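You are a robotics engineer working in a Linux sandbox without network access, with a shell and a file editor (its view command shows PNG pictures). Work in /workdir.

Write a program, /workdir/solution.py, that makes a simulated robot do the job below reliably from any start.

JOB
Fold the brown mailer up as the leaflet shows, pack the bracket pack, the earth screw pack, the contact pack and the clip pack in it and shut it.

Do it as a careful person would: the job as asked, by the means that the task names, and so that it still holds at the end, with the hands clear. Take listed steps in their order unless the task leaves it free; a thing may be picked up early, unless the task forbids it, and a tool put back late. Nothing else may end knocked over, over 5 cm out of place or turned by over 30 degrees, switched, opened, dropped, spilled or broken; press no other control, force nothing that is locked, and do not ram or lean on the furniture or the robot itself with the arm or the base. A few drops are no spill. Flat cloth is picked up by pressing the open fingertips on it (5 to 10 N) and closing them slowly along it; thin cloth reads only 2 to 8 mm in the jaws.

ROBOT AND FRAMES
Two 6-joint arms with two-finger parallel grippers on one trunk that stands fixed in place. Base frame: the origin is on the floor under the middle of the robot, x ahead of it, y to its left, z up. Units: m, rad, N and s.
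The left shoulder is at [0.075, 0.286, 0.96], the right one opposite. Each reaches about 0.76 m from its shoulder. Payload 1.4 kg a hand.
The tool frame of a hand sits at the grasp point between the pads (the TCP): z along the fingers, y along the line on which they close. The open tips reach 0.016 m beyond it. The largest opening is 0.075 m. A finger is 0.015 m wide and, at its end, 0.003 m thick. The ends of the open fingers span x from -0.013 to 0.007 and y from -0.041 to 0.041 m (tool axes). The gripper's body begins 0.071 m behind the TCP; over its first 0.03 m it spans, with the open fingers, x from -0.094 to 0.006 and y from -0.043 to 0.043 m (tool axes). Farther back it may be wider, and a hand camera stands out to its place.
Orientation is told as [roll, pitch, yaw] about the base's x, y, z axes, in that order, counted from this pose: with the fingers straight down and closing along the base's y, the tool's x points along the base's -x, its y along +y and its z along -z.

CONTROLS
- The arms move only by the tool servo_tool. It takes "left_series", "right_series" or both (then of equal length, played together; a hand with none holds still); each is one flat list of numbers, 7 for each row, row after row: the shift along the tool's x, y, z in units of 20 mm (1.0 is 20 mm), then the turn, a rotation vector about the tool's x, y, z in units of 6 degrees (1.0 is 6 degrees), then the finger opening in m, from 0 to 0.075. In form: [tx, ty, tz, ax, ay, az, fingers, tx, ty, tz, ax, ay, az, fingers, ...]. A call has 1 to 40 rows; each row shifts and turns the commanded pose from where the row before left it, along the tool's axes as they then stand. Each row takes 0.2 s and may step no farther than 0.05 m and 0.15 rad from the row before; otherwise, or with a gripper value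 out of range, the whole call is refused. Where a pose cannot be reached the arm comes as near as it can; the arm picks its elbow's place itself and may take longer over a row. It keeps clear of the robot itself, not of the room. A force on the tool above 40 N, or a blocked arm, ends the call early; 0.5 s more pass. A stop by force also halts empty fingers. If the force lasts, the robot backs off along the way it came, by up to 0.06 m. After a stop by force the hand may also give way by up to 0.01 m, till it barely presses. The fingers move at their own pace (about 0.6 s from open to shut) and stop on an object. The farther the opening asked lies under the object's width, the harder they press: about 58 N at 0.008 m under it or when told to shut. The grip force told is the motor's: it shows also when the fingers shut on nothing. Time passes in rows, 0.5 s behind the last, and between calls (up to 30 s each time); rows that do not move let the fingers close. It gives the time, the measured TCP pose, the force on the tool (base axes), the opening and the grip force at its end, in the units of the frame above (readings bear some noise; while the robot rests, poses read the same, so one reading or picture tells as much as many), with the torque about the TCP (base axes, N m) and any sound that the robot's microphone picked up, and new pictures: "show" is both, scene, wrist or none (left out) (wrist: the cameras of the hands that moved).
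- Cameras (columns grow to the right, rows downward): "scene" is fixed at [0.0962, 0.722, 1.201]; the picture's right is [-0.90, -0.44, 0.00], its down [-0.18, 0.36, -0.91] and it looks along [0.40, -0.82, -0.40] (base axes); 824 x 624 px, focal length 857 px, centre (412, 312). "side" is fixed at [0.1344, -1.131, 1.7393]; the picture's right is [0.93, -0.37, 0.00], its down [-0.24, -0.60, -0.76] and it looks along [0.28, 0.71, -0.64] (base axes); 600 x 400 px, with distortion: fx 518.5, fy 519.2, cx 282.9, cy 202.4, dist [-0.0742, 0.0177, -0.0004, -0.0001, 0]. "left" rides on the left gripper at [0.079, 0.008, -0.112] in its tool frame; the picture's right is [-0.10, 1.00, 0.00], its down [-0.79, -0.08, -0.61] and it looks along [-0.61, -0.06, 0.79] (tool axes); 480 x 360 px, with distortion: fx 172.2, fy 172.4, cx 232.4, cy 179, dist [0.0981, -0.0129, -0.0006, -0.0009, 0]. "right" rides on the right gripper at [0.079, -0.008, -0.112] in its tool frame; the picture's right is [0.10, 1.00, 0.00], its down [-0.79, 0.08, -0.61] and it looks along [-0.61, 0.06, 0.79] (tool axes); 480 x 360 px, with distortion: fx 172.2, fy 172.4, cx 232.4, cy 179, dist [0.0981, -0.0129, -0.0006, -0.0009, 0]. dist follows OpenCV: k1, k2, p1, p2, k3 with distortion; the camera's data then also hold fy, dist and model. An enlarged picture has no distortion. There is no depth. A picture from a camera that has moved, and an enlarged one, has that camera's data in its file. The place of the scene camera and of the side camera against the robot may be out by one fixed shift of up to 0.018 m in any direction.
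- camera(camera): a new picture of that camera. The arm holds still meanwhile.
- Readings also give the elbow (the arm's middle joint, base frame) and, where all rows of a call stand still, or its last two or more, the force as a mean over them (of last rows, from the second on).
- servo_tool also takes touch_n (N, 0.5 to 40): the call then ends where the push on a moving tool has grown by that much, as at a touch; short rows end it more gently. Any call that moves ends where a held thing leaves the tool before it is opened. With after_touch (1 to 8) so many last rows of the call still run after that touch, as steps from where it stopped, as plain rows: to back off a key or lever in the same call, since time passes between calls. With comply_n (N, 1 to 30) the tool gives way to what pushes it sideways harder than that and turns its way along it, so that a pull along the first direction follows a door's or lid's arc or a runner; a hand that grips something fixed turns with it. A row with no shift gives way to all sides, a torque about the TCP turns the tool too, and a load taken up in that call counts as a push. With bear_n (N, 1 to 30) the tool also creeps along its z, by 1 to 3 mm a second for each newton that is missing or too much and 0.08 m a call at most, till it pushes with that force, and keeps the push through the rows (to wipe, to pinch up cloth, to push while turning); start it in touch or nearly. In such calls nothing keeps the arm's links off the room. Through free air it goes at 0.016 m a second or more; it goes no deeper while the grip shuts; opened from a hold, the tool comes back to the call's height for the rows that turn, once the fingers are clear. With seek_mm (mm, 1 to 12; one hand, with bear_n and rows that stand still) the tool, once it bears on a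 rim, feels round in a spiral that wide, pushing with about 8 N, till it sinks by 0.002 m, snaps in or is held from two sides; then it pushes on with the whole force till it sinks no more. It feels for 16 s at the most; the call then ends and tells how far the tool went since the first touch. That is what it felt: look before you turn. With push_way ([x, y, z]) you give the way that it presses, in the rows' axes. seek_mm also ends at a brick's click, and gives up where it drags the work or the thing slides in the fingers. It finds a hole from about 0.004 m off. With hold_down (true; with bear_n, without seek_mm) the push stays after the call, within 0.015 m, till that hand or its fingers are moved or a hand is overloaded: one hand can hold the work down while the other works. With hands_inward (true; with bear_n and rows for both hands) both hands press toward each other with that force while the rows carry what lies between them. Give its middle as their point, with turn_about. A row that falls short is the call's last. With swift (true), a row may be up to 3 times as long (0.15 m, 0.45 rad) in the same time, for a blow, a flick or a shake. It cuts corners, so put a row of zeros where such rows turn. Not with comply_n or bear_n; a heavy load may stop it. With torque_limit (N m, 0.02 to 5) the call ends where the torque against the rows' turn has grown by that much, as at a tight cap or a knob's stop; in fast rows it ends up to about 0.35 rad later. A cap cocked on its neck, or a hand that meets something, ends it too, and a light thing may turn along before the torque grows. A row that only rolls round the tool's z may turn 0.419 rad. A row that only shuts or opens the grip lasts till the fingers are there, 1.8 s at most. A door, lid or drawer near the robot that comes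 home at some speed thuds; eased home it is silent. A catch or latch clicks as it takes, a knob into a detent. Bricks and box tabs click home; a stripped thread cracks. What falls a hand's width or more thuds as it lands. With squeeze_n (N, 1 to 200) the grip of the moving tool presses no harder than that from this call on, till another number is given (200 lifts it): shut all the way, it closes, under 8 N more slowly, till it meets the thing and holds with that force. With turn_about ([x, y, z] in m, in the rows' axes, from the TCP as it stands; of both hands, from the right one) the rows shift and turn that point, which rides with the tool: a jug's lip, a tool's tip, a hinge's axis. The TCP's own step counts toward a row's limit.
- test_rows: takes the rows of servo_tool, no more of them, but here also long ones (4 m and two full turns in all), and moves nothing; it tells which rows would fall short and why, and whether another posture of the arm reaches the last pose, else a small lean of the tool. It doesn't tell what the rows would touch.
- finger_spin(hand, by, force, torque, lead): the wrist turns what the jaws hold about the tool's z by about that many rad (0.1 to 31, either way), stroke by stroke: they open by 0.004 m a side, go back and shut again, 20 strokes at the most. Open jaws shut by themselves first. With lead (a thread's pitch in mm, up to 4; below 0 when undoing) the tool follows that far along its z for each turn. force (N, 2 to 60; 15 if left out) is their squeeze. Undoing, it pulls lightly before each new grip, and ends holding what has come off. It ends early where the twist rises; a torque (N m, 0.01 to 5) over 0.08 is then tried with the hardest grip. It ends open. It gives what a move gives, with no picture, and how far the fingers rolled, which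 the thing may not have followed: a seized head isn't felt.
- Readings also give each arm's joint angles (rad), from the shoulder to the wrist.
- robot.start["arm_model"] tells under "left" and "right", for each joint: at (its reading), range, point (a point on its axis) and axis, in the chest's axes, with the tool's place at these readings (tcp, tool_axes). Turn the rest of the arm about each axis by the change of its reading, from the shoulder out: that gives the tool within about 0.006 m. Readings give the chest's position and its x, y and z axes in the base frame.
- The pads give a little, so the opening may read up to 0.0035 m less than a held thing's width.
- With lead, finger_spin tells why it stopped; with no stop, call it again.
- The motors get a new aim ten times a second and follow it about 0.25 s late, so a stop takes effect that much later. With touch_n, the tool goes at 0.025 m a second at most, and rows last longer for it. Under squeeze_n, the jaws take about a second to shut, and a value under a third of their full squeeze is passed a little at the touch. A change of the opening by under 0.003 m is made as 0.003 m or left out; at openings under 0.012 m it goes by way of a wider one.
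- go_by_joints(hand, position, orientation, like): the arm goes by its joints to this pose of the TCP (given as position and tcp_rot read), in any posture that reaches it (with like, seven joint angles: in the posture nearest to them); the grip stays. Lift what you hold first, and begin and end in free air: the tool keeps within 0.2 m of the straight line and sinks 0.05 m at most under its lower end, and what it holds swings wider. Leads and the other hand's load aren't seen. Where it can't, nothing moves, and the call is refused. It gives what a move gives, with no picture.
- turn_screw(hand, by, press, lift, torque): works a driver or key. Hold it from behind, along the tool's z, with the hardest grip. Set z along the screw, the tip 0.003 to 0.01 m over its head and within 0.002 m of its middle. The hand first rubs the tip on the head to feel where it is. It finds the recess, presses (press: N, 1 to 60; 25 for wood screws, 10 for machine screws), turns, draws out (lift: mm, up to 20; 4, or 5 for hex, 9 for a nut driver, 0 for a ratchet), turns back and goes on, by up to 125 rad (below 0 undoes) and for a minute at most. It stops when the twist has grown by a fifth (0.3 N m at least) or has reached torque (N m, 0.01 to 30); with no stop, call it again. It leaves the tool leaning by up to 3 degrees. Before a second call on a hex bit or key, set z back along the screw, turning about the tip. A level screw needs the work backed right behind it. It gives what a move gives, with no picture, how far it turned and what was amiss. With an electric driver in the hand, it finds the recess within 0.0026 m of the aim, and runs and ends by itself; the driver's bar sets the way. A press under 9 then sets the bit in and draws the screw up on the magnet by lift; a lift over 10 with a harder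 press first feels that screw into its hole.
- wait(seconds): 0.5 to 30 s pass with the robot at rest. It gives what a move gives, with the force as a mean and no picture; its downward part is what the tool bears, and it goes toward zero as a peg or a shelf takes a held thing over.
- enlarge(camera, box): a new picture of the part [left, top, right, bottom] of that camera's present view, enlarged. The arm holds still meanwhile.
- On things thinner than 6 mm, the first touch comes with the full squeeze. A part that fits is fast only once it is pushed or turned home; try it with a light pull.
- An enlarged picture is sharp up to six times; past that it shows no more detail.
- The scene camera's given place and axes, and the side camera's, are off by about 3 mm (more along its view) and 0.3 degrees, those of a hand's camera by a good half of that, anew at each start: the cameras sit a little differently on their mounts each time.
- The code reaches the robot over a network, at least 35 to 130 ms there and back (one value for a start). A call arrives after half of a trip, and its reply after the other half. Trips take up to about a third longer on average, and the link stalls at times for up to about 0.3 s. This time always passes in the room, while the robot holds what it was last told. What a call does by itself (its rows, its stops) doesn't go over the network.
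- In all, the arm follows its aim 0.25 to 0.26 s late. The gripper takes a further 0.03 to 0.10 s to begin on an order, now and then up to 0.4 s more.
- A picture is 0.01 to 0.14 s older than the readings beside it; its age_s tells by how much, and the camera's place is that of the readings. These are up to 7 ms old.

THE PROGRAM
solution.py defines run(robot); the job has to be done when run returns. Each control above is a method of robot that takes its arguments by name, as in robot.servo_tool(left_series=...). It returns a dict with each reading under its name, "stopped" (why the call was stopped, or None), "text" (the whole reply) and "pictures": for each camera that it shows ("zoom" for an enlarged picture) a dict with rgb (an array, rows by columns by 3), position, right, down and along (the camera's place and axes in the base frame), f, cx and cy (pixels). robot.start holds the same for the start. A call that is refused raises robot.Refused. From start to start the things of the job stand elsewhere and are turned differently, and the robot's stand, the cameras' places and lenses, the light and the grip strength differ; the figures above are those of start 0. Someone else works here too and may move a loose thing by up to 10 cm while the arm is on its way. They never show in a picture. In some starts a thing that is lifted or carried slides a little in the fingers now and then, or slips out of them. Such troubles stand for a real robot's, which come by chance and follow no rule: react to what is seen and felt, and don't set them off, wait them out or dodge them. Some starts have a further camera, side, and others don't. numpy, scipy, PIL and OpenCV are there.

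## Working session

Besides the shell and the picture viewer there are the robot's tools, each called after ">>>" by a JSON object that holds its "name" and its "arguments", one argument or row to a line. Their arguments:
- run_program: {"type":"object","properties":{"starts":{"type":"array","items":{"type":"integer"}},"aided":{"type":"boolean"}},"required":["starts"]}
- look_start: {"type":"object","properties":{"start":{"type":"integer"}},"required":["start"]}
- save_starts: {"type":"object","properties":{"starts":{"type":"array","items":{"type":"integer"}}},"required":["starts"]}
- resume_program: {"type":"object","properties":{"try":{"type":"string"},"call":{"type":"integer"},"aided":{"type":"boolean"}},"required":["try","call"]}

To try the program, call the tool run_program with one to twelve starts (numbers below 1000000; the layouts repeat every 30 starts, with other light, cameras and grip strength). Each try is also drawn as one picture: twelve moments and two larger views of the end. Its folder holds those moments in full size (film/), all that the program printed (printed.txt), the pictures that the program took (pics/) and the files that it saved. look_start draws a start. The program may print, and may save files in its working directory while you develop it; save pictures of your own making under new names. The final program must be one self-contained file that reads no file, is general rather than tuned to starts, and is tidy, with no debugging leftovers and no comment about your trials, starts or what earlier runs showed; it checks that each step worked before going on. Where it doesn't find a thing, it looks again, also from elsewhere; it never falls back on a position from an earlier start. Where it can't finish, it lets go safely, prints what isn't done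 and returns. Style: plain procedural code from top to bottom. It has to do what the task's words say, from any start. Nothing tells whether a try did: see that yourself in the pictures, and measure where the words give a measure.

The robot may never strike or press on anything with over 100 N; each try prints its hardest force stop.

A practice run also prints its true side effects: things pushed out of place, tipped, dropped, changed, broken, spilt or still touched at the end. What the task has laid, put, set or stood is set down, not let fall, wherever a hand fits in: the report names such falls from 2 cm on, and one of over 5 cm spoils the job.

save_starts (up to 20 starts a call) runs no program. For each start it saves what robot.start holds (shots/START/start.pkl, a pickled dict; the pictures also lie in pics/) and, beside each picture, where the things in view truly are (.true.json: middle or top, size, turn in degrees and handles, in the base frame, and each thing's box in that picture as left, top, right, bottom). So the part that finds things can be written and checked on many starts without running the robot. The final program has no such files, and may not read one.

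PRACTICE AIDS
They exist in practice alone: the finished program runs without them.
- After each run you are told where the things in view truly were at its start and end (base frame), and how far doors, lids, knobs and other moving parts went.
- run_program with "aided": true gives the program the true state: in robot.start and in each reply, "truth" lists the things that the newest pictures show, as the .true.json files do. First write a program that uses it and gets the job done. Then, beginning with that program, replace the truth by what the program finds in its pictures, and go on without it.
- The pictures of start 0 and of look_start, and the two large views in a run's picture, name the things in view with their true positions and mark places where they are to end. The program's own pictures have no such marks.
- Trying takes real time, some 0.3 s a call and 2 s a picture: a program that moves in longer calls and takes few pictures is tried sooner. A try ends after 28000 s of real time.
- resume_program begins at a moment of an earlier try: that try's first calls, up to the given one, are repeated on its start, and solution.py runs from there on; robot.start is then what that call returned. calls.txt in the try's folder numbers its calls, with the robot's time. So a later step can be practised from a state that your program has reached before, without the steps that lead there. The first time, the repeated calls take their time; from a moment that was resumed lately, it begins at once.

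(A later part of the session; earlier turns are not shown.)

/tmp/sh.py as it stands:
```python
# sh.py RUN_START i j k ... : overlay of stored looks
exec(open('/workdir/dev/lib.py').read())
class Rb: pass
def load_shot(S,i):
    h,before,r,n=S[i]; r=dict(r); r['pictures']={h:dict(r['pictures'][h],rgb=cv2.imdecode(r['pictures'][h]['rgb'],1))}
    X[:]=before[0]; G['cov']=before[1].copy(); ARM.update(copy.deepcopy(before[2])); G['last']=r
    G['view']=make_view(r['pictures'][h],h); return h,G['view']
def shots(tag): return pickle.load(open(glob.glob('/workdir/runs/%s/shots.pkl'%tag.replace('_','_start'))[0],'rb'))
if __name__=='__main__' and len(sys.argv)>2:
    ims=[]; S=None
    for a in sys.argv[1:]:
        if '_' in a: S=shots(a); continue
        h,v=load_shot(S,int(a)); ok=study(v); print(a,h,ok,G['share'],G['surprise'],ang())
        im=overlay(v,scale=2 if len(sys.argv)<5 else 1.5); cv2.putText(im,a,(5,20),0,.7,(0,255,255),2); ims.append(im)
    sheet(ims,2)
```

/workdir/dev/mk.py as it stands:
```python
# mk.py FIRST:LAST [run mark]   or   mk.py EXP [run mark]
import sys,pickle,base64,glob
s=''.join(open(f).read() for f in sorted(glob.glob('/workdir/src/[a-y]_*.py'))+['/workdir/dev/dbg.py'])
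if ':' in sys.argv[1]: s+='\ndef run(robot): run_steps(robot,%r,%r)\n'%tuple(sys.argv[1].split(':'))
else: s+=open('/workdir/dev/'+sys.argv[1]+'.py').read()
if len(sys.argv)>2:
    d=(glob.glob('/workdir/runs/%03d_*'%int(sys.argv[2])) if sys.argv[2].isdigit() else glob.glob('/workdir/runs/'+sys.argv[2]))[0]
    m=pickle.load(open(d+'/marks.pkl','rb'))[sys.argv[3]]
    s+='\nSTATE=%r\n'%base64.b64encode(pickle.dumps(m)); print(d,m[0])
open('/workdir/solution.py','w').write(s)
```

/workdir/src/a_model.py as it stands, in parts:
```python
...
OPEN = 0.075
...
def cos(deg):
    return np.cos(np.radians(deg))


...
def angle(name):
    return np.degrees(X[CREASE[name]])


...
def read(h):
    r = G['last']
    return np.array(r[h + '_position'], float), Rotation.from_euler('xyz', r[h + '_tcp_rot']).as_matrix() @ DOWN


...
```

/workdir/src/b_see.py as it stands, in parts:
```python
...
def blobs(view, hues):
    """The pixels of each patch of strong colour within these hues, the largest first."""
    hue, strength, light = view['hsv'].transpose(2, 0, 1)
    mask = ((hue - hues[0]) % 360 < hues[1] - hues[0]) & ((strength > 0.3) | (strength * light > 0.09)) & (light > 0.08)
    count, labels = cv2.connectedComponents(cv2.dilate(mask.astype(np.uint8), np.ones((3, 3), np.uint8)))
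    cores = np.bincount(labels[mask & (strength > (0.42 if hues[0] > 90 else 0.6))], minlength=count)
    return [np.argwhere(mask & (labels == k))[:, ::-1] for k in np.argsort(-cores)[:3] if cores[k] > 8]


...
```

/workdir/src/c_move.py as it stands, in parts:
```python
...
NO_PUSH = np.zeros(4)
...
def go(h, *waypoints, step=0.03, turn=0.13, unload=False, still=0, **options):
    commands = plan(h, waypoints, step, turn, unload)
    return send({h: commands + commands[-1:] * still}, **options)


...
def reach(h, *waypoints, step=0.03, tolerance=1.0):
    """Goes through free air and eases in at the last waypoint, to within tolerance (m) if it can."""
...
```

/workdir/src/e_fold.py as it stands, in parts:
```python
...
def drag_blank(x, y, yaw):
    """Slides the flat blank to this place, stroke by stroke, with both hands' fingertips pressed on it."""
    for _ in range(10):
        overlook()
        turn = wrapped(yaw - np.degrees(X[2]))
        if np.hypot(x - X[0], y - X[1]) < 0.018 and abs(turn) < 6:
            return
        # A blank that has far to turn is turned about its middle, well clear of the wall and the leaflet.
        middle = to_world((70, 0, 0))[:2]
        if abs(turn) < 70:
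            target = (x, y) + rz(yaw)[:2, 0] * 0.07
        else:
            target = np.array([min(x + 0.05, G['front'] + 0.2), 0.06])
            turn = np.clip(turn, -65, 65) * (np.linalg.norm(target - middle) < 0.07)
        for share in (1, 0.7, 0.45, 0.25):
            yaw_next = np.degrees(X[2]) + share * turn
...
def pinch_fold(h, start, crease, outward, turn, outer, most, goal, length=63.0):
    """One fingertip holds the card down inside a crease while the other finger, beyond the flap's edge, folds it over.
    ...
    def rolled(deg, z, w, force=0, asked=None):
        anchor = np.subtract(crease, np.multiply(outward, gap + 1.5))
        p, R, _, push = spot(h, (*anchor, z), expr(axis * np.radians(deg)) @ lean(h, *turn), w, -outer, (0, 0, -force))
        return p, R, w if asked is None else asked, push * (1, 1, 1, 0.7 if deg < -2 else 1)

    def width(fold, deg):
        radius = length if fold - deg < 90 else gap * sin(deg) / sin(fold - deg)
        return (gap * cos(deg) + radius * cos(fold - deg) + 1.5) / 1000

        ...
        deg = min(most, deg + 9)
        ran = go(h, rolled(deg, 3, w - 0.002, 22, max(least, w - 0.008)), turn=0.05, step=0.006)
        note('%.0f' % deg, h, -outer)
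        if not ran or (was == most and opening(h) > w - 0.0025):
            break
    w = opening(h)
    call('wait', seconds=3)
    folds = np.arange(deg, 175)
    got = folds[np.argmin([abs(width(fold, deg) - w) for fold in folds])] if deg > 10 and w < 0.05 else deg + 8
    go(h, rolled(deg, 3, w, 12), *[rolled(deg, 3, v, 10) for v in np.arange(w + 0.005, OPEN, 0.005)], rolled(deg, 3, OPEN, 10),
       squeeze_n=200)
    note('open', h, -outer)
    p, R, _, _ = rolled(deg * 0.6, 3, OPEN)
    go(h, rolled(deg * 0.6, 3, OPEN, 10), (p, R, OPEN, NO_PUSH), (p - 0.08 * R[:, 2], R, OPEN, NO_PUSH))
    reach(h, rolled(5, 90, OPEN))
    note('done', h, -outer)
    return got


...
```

```bash
cd /workdir; python - <<'EOF'
s=open('src/b_see.py').read()
s=s.replace("(strength > (0.42 if hues[0] > 90 else 0.6))","(strength > (0.55 if 0 < hues[0] < 90 else 0.42))")
open('src/b_see.py','w').write(s)
s=open('src/e_fold.py').read()
s=s.replace("return (gap * cos(deg) + radius * cos(fold - deg) + 1.5) / 1000","return (gap * cos(deg) + radius * cos(fold - deg) + 1.5 - 0.1 * gap) / 1000")
s=s.replace('''    got = folds[np.argmin([abs(width(fold, deg) - w) for fold in folds])] if deg > 10 and w < 0.05 else deg + 8
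''','''    got = folds[np.argmin([abs(width(fold, deg) - w) for fold in folds])] if w < 0.05 else deg + 10
    if start < 15 and w < 0.05:
        got = 25
''')
s=s.replace('''    p, R, _, _ = rolled(deg * 0.6, 3, OPEN)
    go(h, rolled(deg * 0.6, 3, OPEN, 10), (p, R, OPEN, NO_PUSH), (p - 0.08 * R[:, 2], R, OPEN, NO_PUSH))
    reach(h, rolled(5, 90, OPEN))
''','''    go(h, rolled(6, 3, OPEN, 10), rolled(6, 3, OPEN), rolled(6, 30, OPEN))
    reach(h, rolled(6, 90, OPEN))
''')
s=s.replace('''    for _ in range(10):
        start = angle('front wall')
        if start > 79:
            return
        got = pinch_fold(h, start, (-61.5, 65), (-1, 0), (-22, 0, -90), -1, 40 if start > 40 else 44, 141)
''','''    goal = 143
    for _ in range(12):
        start = angle('front wall')
        if start > 77:
            return
        got = pinch_fold(h, start, (-61.5, 65), (-1, 0), (-22, 0, -90), -1, 40 if start > 40 else 44, goal)
        goal += 4 * (start > 60)
''')
open('src/e_fold.py','w').write(s)
EOF
python dev/mk.py :
```

```text
(no output)
```

>>> {"name": "run_program", "arguments": {
  "starts": [20,15,0,9],
  "aided": true
}}

```text
start 20: the program ran to its end; ended at 1079 s after 580 calls; force stops 0; side effects: none; picture: runs/052_start20/film.png
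truly, at the start (base frame, m): brown mailer middle [0.391, 0.021, 0.741], turned -93.0 degrees; bracket pack middle [0.426, 0.355, 0.752], turned -137.0 degrees; brown mailer inside top [0.395, 0.021, 0.743], turned -93.0 degrees; earth screw pack middle [0.582, 0.207, 0.749], turned -159.0 degrees; contact pack middle [0.422, -0.367, 0.75], turned -88.0 degrees; clip pack middle [0.504, -0.269, 0.749], turned 121.0 degrees; brown mailer left front ear middle [0.306, 0.153, 0.741], turned to -0.0 degrees (shut 90.0, open 0.0); brown mailer front wall middle [0.298, 0.026, 0.741], turned to 0.0 degrees (shut 90.0, open 0.0); brown mailer left outer wall middle [0.398, 0.156, 0.741], turned to 0.0 degrees (shut 90.0, open 0.0); brown mailer right front ear middle [0.293, -0.101, 0.741], turned to -0.0 degrees (shut 90.0, open 0.0); brown mailer left wall top middle [0.399, 0.191, 0.741], turned to 0.0 degrees (shut 90.0, open 0.0); brown mailer right outer wall middle [0.384, -0.113, 0.741], turned to 0.0 degrees (shut 90.0, open 0.0); brown mailer right wall top middle [0.383, -0.148, 0.741], turned to 0.0 degrees (shut 90.0, open 0.0); brown mailer left inner wall middle [0.401, 0.225, 0.741], turned to 0.0 degrees (shut 90.0, open 0.0); brown mailer right inner wall middle [0.381, -0.182, 0.741], turned to 0.0 degrees (shut 90.0, open 0.0); brown mailer left back ear middle [0.489, 0.144, 0.741], turned to 0.0 degrees (shut 90.0, open 0.0)
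truly, at the end (base frame, m): brown mailer middle [0.418, -0.044, 0.741], turned -91.0 degrees; bracket pack middle [0.453, -0.044, 0.755], turned 90.0 degrees; brown mailer inside top [0.422, -0.044, 0.743], turned -91.0 degrees; earth screw pack middle [0.397, 0.008, 0.752], turned -1.0 degrees; contact pack middle [0.396, -0.047, 0.753], turned -1.0 degrees; clip pack middle [0.397, -0.095, 0.752], turned 179.0 degrees; brown mailer right wall top middle [0.416, -0.144, 0.805], turned to 83.7 degrees (shut 90.0, open 0.0); brown mailer right front ear middle [0.381, -0.143, 0.772], turned to 89.5 degrees (shut 90.0, open 0.0); brown mailer right outer wall middle [0.416, -0.147, 0.773], turned to 89.6 degrees (shut 90.0, open 0.0); brown mailer right inner wall middle [0.416, -0.14, 0.774], turned to 95.6 degrees (shut 90.0, open 0.0); brown mailer right lid wing middle [0.416, -0.135, 0.779], turned to 92.2 degrees (shut 90.0, open 0.0); brown mailer right back ear middle [0.449, -0.145, 0.771], turned to 89.6 degrees (shut 90.0, open 0.0); brown mailer left wall top middle [0.419, 0.056, 0.805], turned to 80.7 degrees (shut 90.0, open 0.0); brown mailer left front ear middle [0.385, 0.057, 0.772], turned to 89.5 degrees (shut 90.0, open 0.0); brown mailer left outer wall middle [0.419, 0.06, 0.773], turned to 89.6 degrees (shut 90.0, open 0.0); brown mailer lid middle [0.418, -0.044, 0.802], turned to 91.0 degrees (shut 90.0, open 0.0)
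truly, parts that move: brown mailer left front ear turns from 90 (shut) to 0 (open) degrees: -0 at the start, -2.4 to 143.6 on the way, 89.5 at the end; brown mailer front wall turns from 90 (shut) to 0 (open) degrees: 0 at the start, 0 to 135.6 on the way, 89.2 at the end; brown mailer left outer wall turns from 90 (shut) to 0 (open) degrees: 0 at the start, -26.9 to 90.4 on the way, 89.6 at the end; brown mailer right front ear turns from 90 (shut) to 0 (open) degrees: -0 at the start, -2.4 to 150.8 on the way, 89.5 at the end; brown mailer left wall top turns from 90 (shut) to 0 (open) degrees: 0 at the start, -2.9 to 98 on the way, 80.7 at the end; brown mailer right outer wall turns from 90 (shut) to 0 (open) degrees: 0 at the start, -0.5 to 90.4 on the way, 89.6 at the end; brown mailer right wall top turns from 90 (shut) to 0 (open) degrees: 0 at the start, -0.5 to 99.4 on the way, 83.7 at the end; brown mailer left inner wall turns from 90 (shut) to 0 (open) degrees: 0 at the start, -1.5 to 113.7 on the way, 98.6 at the end
9 126.2] e [-1  2 -2] w53.4 llwi=90 lwto=81 li=47 rbea=90 rfea=90 riwa=97 rlwi=92 rowa=90 rwto=83 tfl=106 | 417 -44 0 a-1 t0 
follow 5.6 l [-13.8  51.1 125.6] e [0 0 3] w48.1 llwi=90 lwto=81 li=48 rbea=90 rfea=90 riwa=96 rlwi=92 rowa=90 rwto=83 tfl=116 | 418 -44 0 a-1 t0 
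follow 3.3 l [ -7.   48.4 122. ] e [13 -2  9] w45.2 llwi=90 lwto=81 li=40 rbea=90 rfea=90 riwa=96 rlwi=92 rowa=90 rwto=83 tfl=129 | 418 -44 0 a-1 t0 
follow 1.3 l [ -6.6  48.7 122.3] e [13 -2 10] w45.2 llwi=90 lwto=81 li=39 rbea=90 rfea=90 riwa=96 rlwi=92 rowa=90 rwto=83 tfl=129 | 418 -44 0 a-1 t0 
follow 1.6 l [ -7.3  48.5 122.1] e [13 -2  9] w45.2 llwi=90 lwto=81 li=39 rbea=90 rfea=90 riwa=96 rlwi=92 rowa=90 rwto=83 tfl=129 | 418 -44 0 a-1 t0 
follow 1.1 l [-18.2  48.5 112. ] e [ 7 -2  7] w45.6 llwi=90 lwto=81 li=48 rbea=90 rfea=90 riwa=96 rlwi=92 rowa=90 rwto=83 tfl=125 | 418 -44 0 a-1 t0 
follow 1.8 l [-19.8  48.3 109.9] e [ 5 -3  6] w45.8 llwi=90 lwto=81 li=50 rbea=90 rfea=90 riwa=96 rlwi=92 rowa=90 rwto=83 tfl=125 | 418 -44 0 a-1 t0 
follow 2.6 l [-21.3  48.7 108. ] e [ 4 -2  4] w45.8 llwi=90 lwto=81 li=51 rbea=90 rfea=90 riwa=96 rlwi=92 rowa=90 rwto=83 tfl=124 | 418 -44 0 a-1 t0 
follow 2.2 l [-29.5  50.8  95.4] e [-1  0  0] w45.8 lfea=90 llwi=90 lwto=81 rbea=90 rfea=90 riwa=96 rlwi=92 rowa=90 rwto=83 tfl=118 | 418 -44 0 a-1 t0  TIGHT l3:0.59
follow 1.8 l [-33.5  51.9  85.2] e [-2  1 -2] w46.7 lfea=90 llwi=90 lwto=81 rbea=90 rfea=90 riwa=96 rlwi=92 rowa=90 rwto=83 tfl=114 | 418 -44 0 a-1 t0  TIGHT l3:0.53
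in l [-33.5  51.9  85.2] e [-2  1 -2] w46.7 lfea=90 llwi=90 lwto=81 rbea=90 rfea=90 riwa=96 rlwi=92 rowa=90 rwto=83 tfl=114 | 418 -44 0 a-1 t0 
open l [-42.2  54.1  87.4] e [ 2  3 -6] w68.4 lfea=90 llwi=90 lwto=81 rbea=90 rfea=90 riwa=96 rlwi=92 rowa=90 rwto=83 tfl=101 | 418 -44 0 a-1 t0  TIGHT l3:0.58
down l [-45.1  53.7  75.5] e [ 3  3 -3] w68.3 lfea=90 liwa=99 llwi=90 lwto=81 rbea=90 rfea=90 riwa=96 rlwi=92 rowa=90 rwto=83 | 418 -44 0 a-1 t0 
press l [-44.3  53.5  73.5] e [ 4  2 -5] w68.0 lfea=90 liwa=99 llwi=90 lwto=81 rbea=90 rfea=90 riwa=96 rlwi=92 rowa=90 rwto=83 | 418 -44 0 a-1 t0 
free l [-42.6 126.2 147.6] e [ 4  0 -1] w68.3 lfea=90 lwto=81 li=91 rbea=90 rfea=90 riwa=96 rlwi=92 rowa=90 rwto=84 tfl=89 | 418 -44 0 a-1 t0 
 look#72 l OK 0.89 14 moved [ 4.8 -1.9 -0.3] err [1. 4. 0.] li=89/91 tfl=83/89 liwa=103/99
MARK shut_mailer 580 t=1079 lfea=90 lowa=90 lwto=81 li=91 rbea=90 rfea=90 riwa=96 rlwi=92 rowa=90 rwto=84 | 418 -44 0 a-1 t0
The mailer is folded, packed and shut.

start 15: the program ran to its end; ended at 410 s after 274 calls; force stops 7, the hardest at 53 N; side effects: none; picture: runs/052_start15/film.png
truly, at the start (base frame, m): brown mailer middle [0.321, -0.01, 0.741], turned -97.0 degrees; bracket pack middle [0.215, 0.449, 0.752], turned -86.0 degrees; brown mailer inside top [0.325, -0.011, 0.743], turned -97.0 degrees; earth screw pack middle [0.39, 0.341, 0.749], turned 63.0 degrees; contact pack middle [0.346, -0.305, 0.75], turned -23.0 degrees; clip pack middle [0.22, -0.306, 0.749], turned 161.0 degrees; brown mailer left inner wall middle [0.347, 0.192, 0.741], turned to 0.0 degrees (shut 90.0, open 0.0); brown mailer left wall top middle [0.343, 0.158, 0.741], turned to 0.0 degrees (shut 90.0, open 0.0); brown mailer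 left outer wall middle [0.338, 0.123, 0.741], turned to 0.0 degrees (shut 90.0, open 0.0); brown mailer left front ear middle [0.246, 0.128, 0.741], turned to -0.0 degrees (shut 90.0, open 0.0); brown mailer left back ear middle [0.428, 0.104, 0.741], turned to 0.0 degrees (shut 90.0, open 0.0); brown mailer front wall middle [0.229, 0.001, 0.741], turned to 0.0 degrees (shut 90.0, open 0.0); brown mailer right front ear middle [0.214, -0.125, 0.741], turned to -0.0 degrees (shut 90.0, open 0.0); brown mailer right outer wall middle [0.304, -0.144, 0.741], turned to 0.0 degrees (shut 90.0, open 0.0); brown mailer right wall top middle [0.299, -0.179, 0.741], turned to 0.0 degrees (shut 90.0, open 0.0); brown mailer back wall middle [0.413, -0.022, 0.741], turned to -0.0 degrees (shut 90.0, open 0.0)
truly, at the end (base frame, m): brown mailer middle [0.35, 0.015, 0.742], turned -85.0 degrees; bracket pack middle [0.215, 0.449, 0.752], turned -86.0 degrees; brown mailer inside top [0.354, 0.015, 0.743], turned -85.0 degrees; earth screw pack middle [0.39, 0.341, 0.749], turned 63.0 degrees; contact pack middle [0.423, -0.342, 0.75], turned 0.0 degrees; clip pack middle [0.333, -0.418, 0.749], turned -136.0 degrees; brown mailer left inner wall middle [0.331, 0.218, 0.742], turned to 0.0 degrees (shut 90.0, open 0.0); brown mailer left wall top middle [0.334, 0.184, 0.742], turned to -0.1 degrees (shut 90.0, open 0.0); brown mailer right inner wall middle [0.368, -0.189, 0.742], turned to 0.0 degrees (shut 90.0, open 0.0); brown mailer left outer wall middle [0.337, 0.149, 0.742], turned to 0.0 degrees (shut 90.0, open 0.0); brown mailer right wall top middle [0.365, -0.155, 0.742], turned to -0.0 degrees (shut 90.0, open 0.0); brown mailer left front ear middle [0.247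, 0.133, 0.742], turned to 0.0 degrees (shut 90.0, open 0.0); leaflet middle [0.607, -0.362, 0.883], turned -93.0 degrees; brown mailer left back ear middle [0.429, 0.15, 0.742], turned to 0.0 degrees (shut 90.0, open 0.0); brown mailer right front ear middle [0.27, -0.121, 0.742], turned to 0.0 degrees (shut 90.0, open 0.0); brown mailer right outer wall middle [0.362, -0.12, 0.742], turned to 0.0 degrees (shut 90.0, open 0.0)
truly, parts that move: brown mailer left inner wall turns from 90 (shut) to 0 (open) degrees: 0 at the start, 0 to 0.1 on the way, 0 at the end; brown mailer left wall top turns from 90 (shut) to 0 (open) degrees: 0 at the start, -0.1 to 0 on the way, -0.1 at the end; brown mailer left outer wall turns from 90 (shut) to 0 (open) degrees: 0 at the start, 0 to 0 on the way, 0 at the end; brown mailer left front ear turns from 90 (shut) to 0 (open) degrees: -0 at the start, -0 to -0 on the way, 0 at the end; brown mailer left back ear turns from 90 (shut) to 0 (open) degrees: 0 at the start, 0 to 0 on the way, 0 at the end; brown mailer front wall turns from 90 (shut) to 0 (open) degrees: 0 at the start, 0 to 11.2 on the way, 0 at the end; brown mailer right front ear turns from 90 (shut) to 0 (open) degrees: -0 at the start, -0 to -0 on the way, 0 at the end; brown mailer right outer wall turns from 90 (shut) to 0 (open) degrees: 0 at the start, 0 to 0.1 on the way, 0 at the end
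 [-88.3  95.7   6. ] e [0 0 0] w47.6  | 344 19 1 a5 t0  STOP stopped in row 4 (left hand): the force on the tool passed its limit at 44 N (the readings are from after the stop); the commanded
 resync l True [-2.  3.  3.]
done l [-52.   61.9  93.2] e [ 1 -3  2] w74.9  | 344 19 1 a5 t0  STOP stopped in row 4 (left hand): the arm was blocked (hand on something outside); the commanded pose is now the measured one
 look#38 l OK 0.97 0 moved [-0.9 -1.4  0.7] err [-3.  4.  1.] fwa=1/-0
MARK front 236 t=357  | 344 19 1 a5 t0
 look#39 l OK 0.93 6 moved [ 1.5  1.3 -0.5] err [-4.  4.  1.] 
above l [-53.1  68.1  60.8] e [0 0 0] w74.9  | 344 19 1 a5 t0  STOP  TIGHT l3:0.52
down l [-53.2  68.2  60.7] e [0 0 0] w74.9  | 344 19 1 a5 t0  STOP  TIGHT l3:0.51
squeeze l [-62.   68.3  59.9] e [0 0 0] w58.0  | 344 19 1 a5 t0  STOP  TIGHT l3:0.52
6 l [-87.9  96.2   5.3] e [0 0 0] w49.1  | 344 19 1 a5 t0  STOP  TIGHT l3:0.59
open l [-87.5  96.1   6.1] e [0 0 0] w58.5  | 344 19 1 a5 t0  STOP stopped in row 6 (left hand): the force on the tool passed its limit at 49 N (the readings are from after the stop); the commanded
 resync l True [-2.  3.  1.]
done l [-50.9  63.   93.4] e [ 2 -2  2] w74.9  | 344 19 1 a5 t0  STOP stopped in row 4 (left hand): the arm was blocked (hand on something outside); the commanded pose is now the measured one
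 look#40 l OK 0.98 1 moved [-1.  -1.5  0.4] err [-4.  5.  1.] fwa=1/-0
MARK front 252 t=378  | 344 19 1 a5 t0
 look#41 l OK 0.91 20 moved [-0.2  3.3 -1.6] err [-4.  4.  1.] 
above l [-53.9  70.6  61.2] e [0 0 0] w74.9  | 344 19 1 a5 t0  STOP  TIGHT l3:0.52
down l [-54.1  70.7  61. ] e [0 0 0] w74.9  | 344 19 1 a5 t0  STOP  TIGHT l3:0.52
squeeze l [-63.8  70.   60. ] e [0 0 0] w57.2  | 344 19 1 a5 t0  STOP  TIGHT l3:0.52
6 l [-89.8  97.7   3.2] e [0 0 0] w47.8  | 343 19 1 a5 t0  STOP  TIGHT l3:0.59
open l [-89.5  97.5   4.8] e [0 0 0] w52.8  | 343 19 1 a5 t0  STOP stopped in row 5 (left hand): the force on the tool passed its limit at 50 N (the readings are from after the stop); the commanded
 resync l True [-2.  3.  4.]
done l [-52.   66.6  91.6] e [ 1  1 -1] w74.9  | 350 15 1 a5 t0 
 look#42 l OK 0.96 2 moved [-5.7  1.6  1.4] err [-4.  5.  1.] fwa=1/0
MARK front 268 t=399  | 350 15 1 a5 t0
Stopped: the front wall does not stay up. Not done: folding the front wall, folding the back wall, folding the right ears, folding the left ears, folding the left side, folding the right side, creasing the tuck flap, packing, folding the wings, shutting the lid

start 0: the program ran to its end; ended at 1189 s after 656 calls; force stops 1, the hardest at 40 N; side effects: none; picture: runs/052_start0/film.png
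truly, at the start (base frame, m): brown mailer middle [0.431, -0.064, 0.741], turned -110.0 degrees; bracket pack middle [0.483, 0.281, 0.752], turned 12.0 degrees; brown mailer inside top [0.435, -0.065, 0.743], turned -110.0 degrees; earth screw pack middle [0.611, 0.231, 0.749], turned 179.0 degrees; contact pack middle [0.557, -0.535, 0.75], turned -111.0 degrees; clip pack middle [0.362, -0.376, 0.749], turned 42.0 degrees; brown mailer left front ear middle [0.389, 0.087, 0.741], turned to -0.0 degrees (shut 90.0, open 0.0); brown mailer front wall middle [0.344, -0.032, 0.741], turned to 0.0 degrees (shut 90.0, open 0.0); brown mailer right front ear middle [0.301, -0.152, 0.741], turned to -0.0 degrees (shut 90.0, open 0.0); brown mailer right wall top middle [0.373, -0.223, 0.741], turned to 0.0 degrees (shut 90.0, open 0.0); brown mailer right inner wall middle [0.361, -0.256, 0.741], turned to 0.0 degrees (shut 90.0, open 0.0); brown mailer right outer wall middle [0.385, -0.191, 0.741], turned to 0.0 degrees (shut 90.0, open 0.0); brown mailer left outer wall middle [0.477, 0.063, 0.741], turned to 0.0 degrees (shut 90.0, open 0.0); brown mailer left wall top middle [0.489, 0.096, 0.741], turned to 0.0 degrees (shut 90.0, open 0.0); brown mailer right back ear middle [0.474, -0.215, 0.741], turned to 0.0 degrees (shut 90.0, open 0.0); brown mailer left inner wall middle [0.501, 0.128, 0.741], turned to 0.0 degrees (shut 90.0, open 0.0)
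truly, at the end (base frame, m): brown mailer middle [0.428, -0.035, 0.741], turned -94.0 degrees; bracket pack middle [0.465, -0.038, 0.755], turned -93.0 degrees; brown mailer inside top [0.432, -0.035, 0.743], turned -94.0 degrees; earth screw pack middle [0.41, 0.018, 0.752], turned 176.0 degrees; contact pack middle [0.41, -0.034, 0.753], turned -2.0 degrees; clip pack middle [0.404, -0.085, 0.752], turned -3.0 degrees; brown mailer right wall top middle [0.421, -0.135, 0.804], turned to 92.8 degrees (shut 90.0, open 0.0); brown mailer right front ear middle [0.387, -0.133, 0.772], turned to 89.5 degrees (shut 90.0, open 0.0); brown mailer right outer wall middle [0.421, -0.138, 0.773], turned to 89.6 degrees (shut 90.0, open 0.0); brown mailer right inner wall middle [0.421, -0.131, 0.773], turned to 86.5 degrees (shut 90.0, open 0.0); brown mailer right lid wing middle [0.422, -0.125, 0.779], turned to 93.6 degrees (shut 90.0, open 0.0); brown mailer right back ear middle [0.455, -0.137, 0.771], turned to 89.6 degrees (shut 90.0, open 0.0); brown mailer left wall top middle [0.434, 0.065, 0.805], turned to 80.5 degrees (shut 90.0, open 0.0); brown mailer left front ear middle [0.4, 0.067, 0.772], turned to 89.5 degrees (shut 90.0, open 0.0); brown mailer left outer wall middle [0.435, 0.068, 0.773], turned to 89.6 degrees (shut 90.0, open 0.0); brown mailer left inner wall middle [0.434, 0.061, 0.775], turned to 98.7 degrees (shut 90.0, open 0.0)
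truly, parts that move: brown mailer left front ear turns from 90 (shut) to 0 (open) degrees: -0 at the start, -4 to 140.9 on the way, 89.5 at the end; brown mailer front wall turns from 90 (shut) to 0 (open) degrees: 0 at the start, 0 to 136.6 on the way, 89.4 at the end; brown mailer right front ear turns from 90 (shut) to 0 (open) degrees: -0 at the start, -4 to 151.4 on the way, 89.5 at the end; brown mailer right wall top turns from 90 (shut) to 0 (open) degrees: 0 at the start, -0.5 to 99.3 on the way, 92.8 at the end; brown mailer right inner wall turns from 90 (shut) to 0 (open) degrees: 0 at the start, 0 to 113.9 on the way, 86.5 at the end; brown mailer right outer wall turns from 90 (shut) to 0 (open) degrees: 0 at the start, 0 to 90.4 on the way, 89.6 at the end; brown mailer left outer wall turns from 90 (shut) to 0 (open) degrees: 0 at the start, -25.2 to 90.4 on the way, 89.6 at the end; brown mailer left wall top turns from 90 (shut) to 0 (open) degrees: 0 at the start, -3.3 to 96.8 on the way, 80.5 at the end
ea=90 rfea=90 riwa=88 rlwi=94 rowa=90 rwto=93 tfl=108 | 421 -38 0 a-1 t0 
follow 5.2 l [-13.3  48.8 126.2] e [ 1 -2  4] w47.3 llwi=103 lwto=80 li=44 rbea=90 rfea=90 riwa=88 rlwi=94 rowa=90 rwto=93 tfl=115 | 422 -38 0 a-1 t0 
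follow 5.2 l [-12.2  49.  126. ] e [ 2 -2  3] w47.3 llwi=103 lwto=80 li=45 rbea=90 rfea=90 riwa=88 rlwi=94 rowa=90 rwto=93 tfl=115 | 422 -38 0 a-1 t0 
follow 5.0 l [-12.7  48.5 125.6] e [ 1 -2  3] w47.3 llwi=103 lwto=80 li=45 rbea=90 rfea=90 riwa=88 rlwi=94 rowa=90 rwto=93 tfl=115 | 422 -38 0 a-1 t0 
follow 4.7 l [-19.2  50.1 112.8] e [ 1 -1  0] w46.2 llwi=103 lwto=80 li=52 rbea=90 rfea=90 riwa=87 rlwi=94 rowa=90 rwto=93 tfl=115 | 422 -38 0 a-1 t0 
follow 4.8 l [-24.   50.1 105.6] e [ 0 -1  1] w45.8 llwi=103 lwto=80 li=57 rbea=90 rfea=90 riwa=87 rlwi=94 rowa=90 rwto=93 tfl=115 | 422 -38 0 a-1 t0 
follow 5.1 l [-26.8  50.1  98.3] e [ 1 -1  2] w45.8 llwi=103 lwto=80 li=62 rbea=90 rfea=90 riwa=87 rlwi=94 rowa=90 rwto=93 tfl=115 | 423 -38 0 a-1 t0 
follow 3.0 l [-24.   52.1  89.7] e [7 1 2] w47.3 lfea=90 llwi=103 lwto=80 rbea=90 rfea=90 riwa=86 rlwi=94 rowa=90 rwto=94 tfl=112 | 428 -38 0 a-4 t0  TIGHT l3:0.55
follow 1.8 l [-24.3  52.3  89.8] e [6 1 2] w47.3 lfea=90 llwi=103 lwto=80 rbea=90 rfea=90 riwa=86 rlwi=94 rowa=90 rwto=94 tfl=112 | 428 -38 0 a-4 t0  TIGHT l3:0.55
follow 2.5 l [-24.8  52.   89.5] e [6 1 2] w47.3 lfea=90 llwi=103 lwto=80 rbea=90 rfea=90 riwa=86 rlwi=94 rowa=90 rwto=94 tfl=111 | 428 -38 0 a-4 t0  TIGHT l3:0.55
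in l [-24.8  52.   89.5] e [6 1 2] w47.3 lfea=90 llwi=103 lwto=80 rbea=90 rfea=90 riwa=86 rlwi=94 rowa=90 rwto=94 tfl=111 | 428 -38 0 a-4 t0 
open l [-52.7  57.   79.6] e [ -8   6 -14] w68.0 lfea=90 llwi=103 lwto=80 rbea=90 rfea=90 riwa=86 rlwi=94 rowa=90 rwto=94 tfl=96 | 428 -38 0 a-4 t0 
down l [-46.1  53.1  74. ] e [ 2  2 -4] w67.8 lfea=90 liwa=99 llwi=103 lwto=80 rbea=90 rfea=90 riwa=86 rlwi=94 rowa=90 rwto=94 | 428 -38 0 a-4 t0 
press l [-45.4  52.7  72.2] e [ 3  2 -6] w67.8 lfea=90 liwa=99 llwi=103 lwto=80 rbea=90 rfea=90 riwa=86 rlwi=94 rowa=90 rwto=94 | 428 -38 0 a-4 t0 
free l [-42.1 126.2 149.1] e [4 0 0] w68.0 fwa=89 lwto=80 li=91 rbea=90 rfea=90 riwa=86 rlwi=94 rowa=90 rwto=94 tfl=88 | 428 -38 0 a-4 t0 
 resync l True [-1.  2. -2.]
 look#81 l OK 0.82 5 moved [-10.9  -8.7  -0. ] err [-3.  7.  1.] li=95/91 tfl=85/88 liwa=103/99 llwi=79/103
MARK shut_mailer 656 t=1189 lfea=90 liwa=99 lowa=90 lwto=80 rbea=90 rfea=90 riwa=86 rlwi=94 rowa=90 rwto=93 | 428 -35 0 a-4 t0
The mailer is folded, packed and shut.

start 9: the program ran to its end; ended at 563 s after 294 calls; force stops 0; side effects: none; picture: runs/052_start9/film.png
truly, at the start (base frame, m): brown mailer middle [0.495, 0.137, 0.741], turned -144.0 degrees; bracket pack middle [0.436, 0.445, 0.752], turned -90.0 degrees; brown mailer inside top [0.497, 0.134, 0.743], turned -144.0 degrees; earth screw pack middle [0.614, 0.395, 0.749], turned 156.0 degrees; contact pack middle [0.425, -0.451, 0.75], turned -124.0 degrees; clip pack middle [0.323, -0.223, 0.749], turned 24.0 degrees; brown mailer right front ear middle [0.338, 0.137, 0.741], turned to -0.0 degrees (shut 90.0, open 0.0); brown mailer right inner wall middle [0.33, 0.018, 0.741], turned to 0.0 degrees (shut 90.0, open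 0.0); brown mailer front wall middle [0.441, 0.213, 0.741], turned to 0.0 degrees (shut 90.0, open 0.0); brown mailer right wall top middle [0.358, 0.038, 0.741], turned to 0.0 degrees (shut 90.0, open 0.0); brown mailer right outer wall middle [0.386, 0.058, 0.741], turned to 0.0 degrees (shut 90.0, open 0.0); brown mailer right back ear middle [0.446, -0.012, 0.741], turned to 0.0 degrees (shut 90.0, open 0.0); brown mailer left front ear middle [0.544, 0.287, 0.741], turned to -0.0 degrees (shut 90.0, open 0.0); brown mailer right lid wing middle [0.511, -0.08, 0.741], turned to 0.0 degrees (shut 90.0, open 0.0); brown mailer back wall middle [0.55, 0.062, 0.741], turned to -0.0 degrees (shut 90.0, open 0.0); brown mailer left outer wall middle [0.604, 0.217, 0.741], turned to 0.0 degrees (shut 90.0, open 0.0)
truly, at the end (base frame, m): brown mailer middle [0.427, -0.003, 0.743], turned -98.0 degrees; bracket pack middle [0.436, 0.445, 0.752], turned -90.0 degrees; brown mailer inside top [0.431, -0.003, 0.744], turned -98.0 degrees; earth screw pack middle [0.614, 0.395, 0.749], turned 156.0 degrees; contact pack middle [0.425, -0.451, 0.75], turned -124.0 degrees; clip pack middle [0.377, -0.335, 0.749], turned 0.0 degrees; brown mailer right inner wall middle [0.4, -0.205, 0.742], turned to 0.2 degrees (shut 90.0, open 0.0); brown mailer right lid wing middle [0.495, -0.13, 0.863], turned to 1.4 degrees (shut 90.0, open 0.0); brown mailer right wall top middle [0.404, -0.171, 0.742], turned to -0.2 degrees (shut 90.0, open 0.0); brown mailer left front ear middle [0.374, 0.132, 0.774], turned to -1.0 degrees (shut 90.0, open 0.0); brown mailer left inner wall middle [0.454, 0.199, 0.742], turned to 1.2 degrees (shut 90.0, open 0.0); brown mailer right front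 ear middle [0.37, -0.099, 0.778], turned to 83.9 degrees (shut 90.0, open 0.0); brown mailer right outer wall middle [0.409, -0.137, 0.742], turned to 0.8 degrees (shut 90.0, open 0.0); brown mailer left wall top middle [0.45, 0.165, 0.742], turned to 1.2 degrees (shut 90.0, open 0.0); brown mailer right back ear middle [0.454, -0.109, 0.776], turned to 88.0 degrees (shut 90.0, open 0.0); brown mailer left outer wall middle [0.445, 0.131, 0.743], turned to -3.2 degrees (shut 90.0, open 0.0)
truly, parts that move: brown mailer right front ear turns from 90 (shut) to 0 (open) degrees: -0 at the start, -1.1 to 146.1 on the way, 83.9 at the end; brown mailer right inner wall turns from 90 (shut) to 0 (open) degrees: 0 at the start, 0 to 1.8 on the way, 0.2 at the end; brown mailer front wall turns from 90 (shut) to 0 (open) degrees: 0 at the start, 0 to 133.2 on the way, 74.2 at the end; brown mailer right wall top turns from 90 (shut) to 0 (open) degrees: 0 at the start, -0.3 to 2.1 on the way, -0.2 at the end; brown mailer right outer wall turns from 90 (shut) to 0 (open) degrees: 0 at the start, 0 to 2.1 on the way, 0.8 at the end; brown mailer right back ear turns from 90 (shut) to 0 (open) degrees: 0 at the start, -19.5 to 153.1 on the way, 88 at the end; brown mailer left front ear turns from 90 (shut) to 0 (open) degrees: -0 at the start, -1.1 to -0 on the way, -1 at the end; brown mailer right lid wing turns from 90 (shut) to 0 (open) degrees: 0 at the start, 0 to 1.4 on the way, 1.4 at the end
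 3.3 l [47.2 65.7 32.9] e [ 3 -1  1] w0.0 bwa=80 fwa=75 lbea=-20 lowa=-3 rbea=88 rfea=84 | 425 0 2 a-7 t1 
follow 3.2 l [46.5 65.5 32.5] e [ 3 -1  1] w0.0 bwa=80 fwa=75 lbea=-20 lowa=-3 rbea=88 rfea=84 | 425 0 2 a-7 t1 
done l [ 37.3 134.7  74.4] e [8 0 7] w0.0 fwa=75 lbea=-20 lowa=-2 rbea=88 rfea=84 | 425 0 2 a-7 t1 
 look#40 l OK 0.92 1 moved [-5.9  0.7 -0.1] err [-11.  -1.  -1.] bwa=82/80 lbea=-25/? rfea=87/84 rbea=91/88
behind l [ 95.5 128.7  22.5] e [-5  2 -6] w0.0 fwa=74 lbea=-42 lowa=-2 rbea=88 rfea=84 | 426 -2 1 a-8 t0  TIGHT l3:0.50
23 l [ 45.6 136.2  26.7] e [-8 -3 -2] w0.0 fwa=74 lbea=-20 lowa=-2 rbea=88 rfea=84 | 426 -2 1 a-8 t0 
83 l [ 23.  101.7  38.3] e [-4 -8  4] w0.0 fwa=74 lbea=-20 lowa=-2 rbea=88 rfea=84 | 426 -2 1 a-7 t0 
141 l [42.6 69.1 37. ] e [ 3 -3  1] w0.0 bwa=79 fwa=74 lbea=-20 lowa=-2 rbea=88 rfea=84 | 426 -2 1 a-7 t0 
follow 1.8 l [51.3 64.2 37. ] e [ 5 -3  3] w0.0 bwa=79 fwa=74 lbea=-20 lowa=-2 rfea=84 | 426 -2 1 a-7 t0 
follow 2.4 l [51.9 63.7 32.6] e [ 1 -1  0] w0.0 bwa=79 fwa=74 lbea=-20 lowa=-2 rfea=84 | 426 -2 1 a-7 t0 
follow 2.9 l [51.8 63.8 32.1] e [1 0 0] w0.0 bwa=79 fwa=74 lbea=-20 lowa=-2 rfea=84 | 426 -2 1 a-7 t0 
done l [ 40.9 140.1  71.3] e [8 5 0] w0.0 fwa=74 lbea=-20 rbea=88 rfea=84 | 426 -2 1 a-7 t0 
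 look#41 l OK 0.94 1 moved [-3.   1.2 -0.1] err [-11.  -1.  -1.] bwa=81/79 lbea=-22/? rfea=87/84 rbea=91/88
behind l [ 97.3 129.8  24. ] e [-3  1 -4] w0.0 fwa=74 lbea=-44 lowa=-2 rbea=88 rfea=84 | 427 -3 1 a-8 t0  TIGHT l3:0.35 l4:0.13
26 l [ 46.6 136.4  28.8] e [-6 -2  0] w0.0 fwa=74 lbea=-21 lowa=-2 rbea=88 rfea=84 | 427 -3 1 a-8 t0 
86 l [ 25.1 100.   40.7] e [-2 -8  6] w0.0 fwa=74 lbea=-21 rbea=88 rfea=84 | 427 -3 1 a-8 t0 
147 l [46.6 66.5 36.5] e [ 3 -3  1] w0.0 bwa=79 fwa=74 lbea=-21 rfea=84 | 427 -3 1 a-8 t0 
follow 2.0 l [54.  62.9 34.3] e [ 3 -2  1] w0.0 bwa=79 fwa=74 lbea=-21 rbea=88 rfea=84 | 427 -3 1 a-8 t0 
follow 2.2 l [56.5 62.5 32.2] e [1 0 1] w0.0 bwa=78 fwa=74 lbea=-21 rbea=88 rfea=84 | 427 -3 1 a-8 t0 
follow 2.2 l [56.1 62.8 31.6] e [1 0 0] w0.0 bwa=78 fwa=74 lbea=-21 rbea=88 rfea=84 | 427 -3 1 a-8 t0 
done l [ 37.9 133.8  76.8] e [ 4 -1  5] w0.0 fwa=74 lbea=-21 rbea=88 rfea=84 | 427 -3 1 a-8 t0 
 look#42 l OK 0.89 0 moved [-2.3  0.4  0.1] err [-12.  -1.  -1.] bwa=78/78 lbea=-21/? rfea=87/84 rbea=91/88
Stopped: the left back ear does not stay in. Not done: folding the left ears, folding the left side, folding the right side, creasing the tuck flap, packing, folding the wings, shutting the lid
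```

```bash
cd /workdir
cp -r src src_052; grep -n "STOP" runs/052_start15/printed.txt | head -8 | cut -c1-260; sed -n '/MARK survey/,/MARK front/p' runs/052_start15/printed.txt | cut -c1-170; ls runs/052_start15 runs/052_start15/film | head -30
```

```text
44:down l [-56.6  66.    8. ] e [0 0 0] w74.1  | 351 12 1 a2 t0  STOP  TIGHT l3:0.56
45:squeeze l [-64.5  69.2   2.8] e [0 0 0] w64.7  | 349 12 1 a3 t0  STOP  TIGHT l3:0.56
46:6 l [-64.3  66.    7.7] e [0 0 0] w61.9 fwa=7 | 349 12 1 a3 t0  STOP stopped in row 5 (left hand): the force on the tool passed its limit at 40 N (the readings are from after the stop); the commanded TIGHT l3:0.58
54:down l [-56.5  66.6   7.9] e [0 0 0] w74.9  | 350 12 1 a3 t0  STOP  TIGHT l3:0.55
55:squeeze l [-63.9  68.2   5.3] e [0 0 0] w65.3  | 347 12 1 a3 t0  STOP  TIGHT l3:0.55
56:6 l [-66.3  70.3   1.1] e [0 0 0] w62.7 fwa=5 | 347 12 1 a3 t0  STOP  TIGHT l3:0.57
57:open l [-64.9  66.    7.7] e [0 0 0] w61.4 fwa=8 | 347 12 1 a3 t0  STOP stopped in row 3 (left hand): the force on the tool passed its limit at 42 N (the readings are from after the stop); the commanded
64:down l [-54.5  63.1   8.4] e [0 0 0] w74.9  | 349 11 1 a2 t0  STOP  TIGHT l3:0.55
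MARK survey 31 t=54  | 321 -10 0 a-7 t0
 look#12 r OK 0.91 20 moved [ 2.4 -0.7 -1.9] err [-3.  2. -0.] 
  pack clip pack 1.01 [  0.217  -0.303 -19.213] err [-3.  3.] -0
clip pack (0, 30, 0) 1.01 [-0.0001  0.005  -0.2646] r [-28.1 316.3  85.6] e [-2  1 -1] w58.0  | 321 -10 0 a-7 t0  SHORT 3 TIGHT l4:0.16 r4:0.07
lifted r [-65.3 305.2   6.8] e [-2  0 -1] w30.9  | 321 -10 0 a-7 t0 
 look#13 r OK 0.91 10 moved [-0.1 -0.1 -0.3] err [-4.  3. -0.] 
  pack clip pack 0.65 [  0.226  -0.38  -18.73 ] err [-4.  1.] -1
clip pack (0, 30, 0) 0.65 [ 0.0088 -0.0765  0.4826] r [-29.  314.2  87.9] e [ 0 -1 -1] w58.0  | 321 -10 0 a-7 t0 
 look#14 r OK 0.85 4 moved [ 0.3 -0.2 -0.1] err [-4.  3. -0.] 
  pack clip pack 1.01 [  0.227  -0.378 -18.184] err [-3.  3.] -0
clip pack (0, 30, 0) 1.01 [0.0004 0.0015 0.5462] r [-10.4 388.5  88.6] e [ 0 -1  0] w58.0  | 321 -10 0 a-7 t0  TIGHT r4:0.12
lifted r [-45.7 379.2  37.9] e [-1  0 -2] w37.2  | 321 -10 0 a-7 t0 
down r [ 61.8 409.1   6.2] e [-2  0  0] w37.2  | 321 -10 0 a-7 t0 
 look#15 r OK 0.86 1 moved [-0.5  0.4 -0.1] err [-4.  3. -0.] 
  pack contact pack 1.01 [  0.345  -0.301 -23.495] err [-1.  4.] -0
contact pack (0, 0, 0) 1.01 [0.0002 0.0008 0.819 ] r [ 61.4 288.8  97.6] e [-1  0  0] w56.2  | 321 -10 0 a-7 t0 
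lifted r [ 63.5 286.4  38.4] e [ 0  2 -2] w35.4  | 321 -10 0 a-7 t0 
down r [142.7 317.    7.5] e [0 0 1] w35.4  | 321 -10 0 a-7 t0 
 look#16 l OK 0.97 1 moved [-1.1  0.5  0.6] err [-3.  2. -0.] 
1 {'left': (0, 200), 'right': (0, -200)}
 look#17 l OK 0.91 0 moved [ 1.7 -0.   0.1] err [-4.  2. -0.] 
dragged l [-11.1 227.8   4.5] e [-2  1  2] w0.0  | 351 12 1 a2 t0 
dragged r [ 97.4 158.1   0.3] e [ 1  2 -3] w0.3  | 351 12 1 a2 t0 
 look#18 l OK 0.96 2 moved [ 5.2 -1.9 -0.2] err [-2.  3.  0.] 
MARK prepare 81 t=144  | 351 12 1 a2 t0
 look#19 l OK 0.89 4 moved [ 1.   0.8 -1.1] err [-3.  2.  0.] 
above l [-54.5  65.3  12. ] e [-1  1 -1] w74.4  | 351 12 1 a2 t0  TIGHT l3:0.56
down l [-56.6  66.    8. ] e [0 0 0] w74.1  | 351 12 1 a2 t0  STOP  TIGHT l3:0.56
squeeze l [-64.5  69.2   2.8] e [0 0 0] w64.7  | 349 12 1 a3 t0  STOP  TIGHT l3:0.56
6 l [-64.3  66.    7.7] e [0 0 0] w61.9 fwa=7 | 349 12 1 a3 t0  STOP stopped in row 5 (left hand): the force on the tool passed its limit at 40 N (the readings are from a
open l [-65.   67.1   6.1] e [-11   2   3] w74.6  | 349 12 1 a3 t0 
 resync l True [0. 0. 6.]
done l [-51.4  65.4  94.7] e [1 0 3] w74.9  | 350 12 1 a3 t0 
 look#20 l OK 0.96 1 moved [ 0.9 -0.6  0.8] err [-2.  2. -0.] fwa=-0/0
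MARK front 96 t=167  | 350 12 1 a3 t0
runs/052_start15:
calls.txt
film
film.png
marks.pkl
pics
printed.txt
shots.pkl
solution.py

runs/052_start15/film:
00_0s.png
01_25s.png
02_42s.png
03_69s.png
04_95s.png
05_123s.png
06_148s.png
07_186s.png
08_230s.png
09_289s.png
10_339s.png
11_410s.png
```

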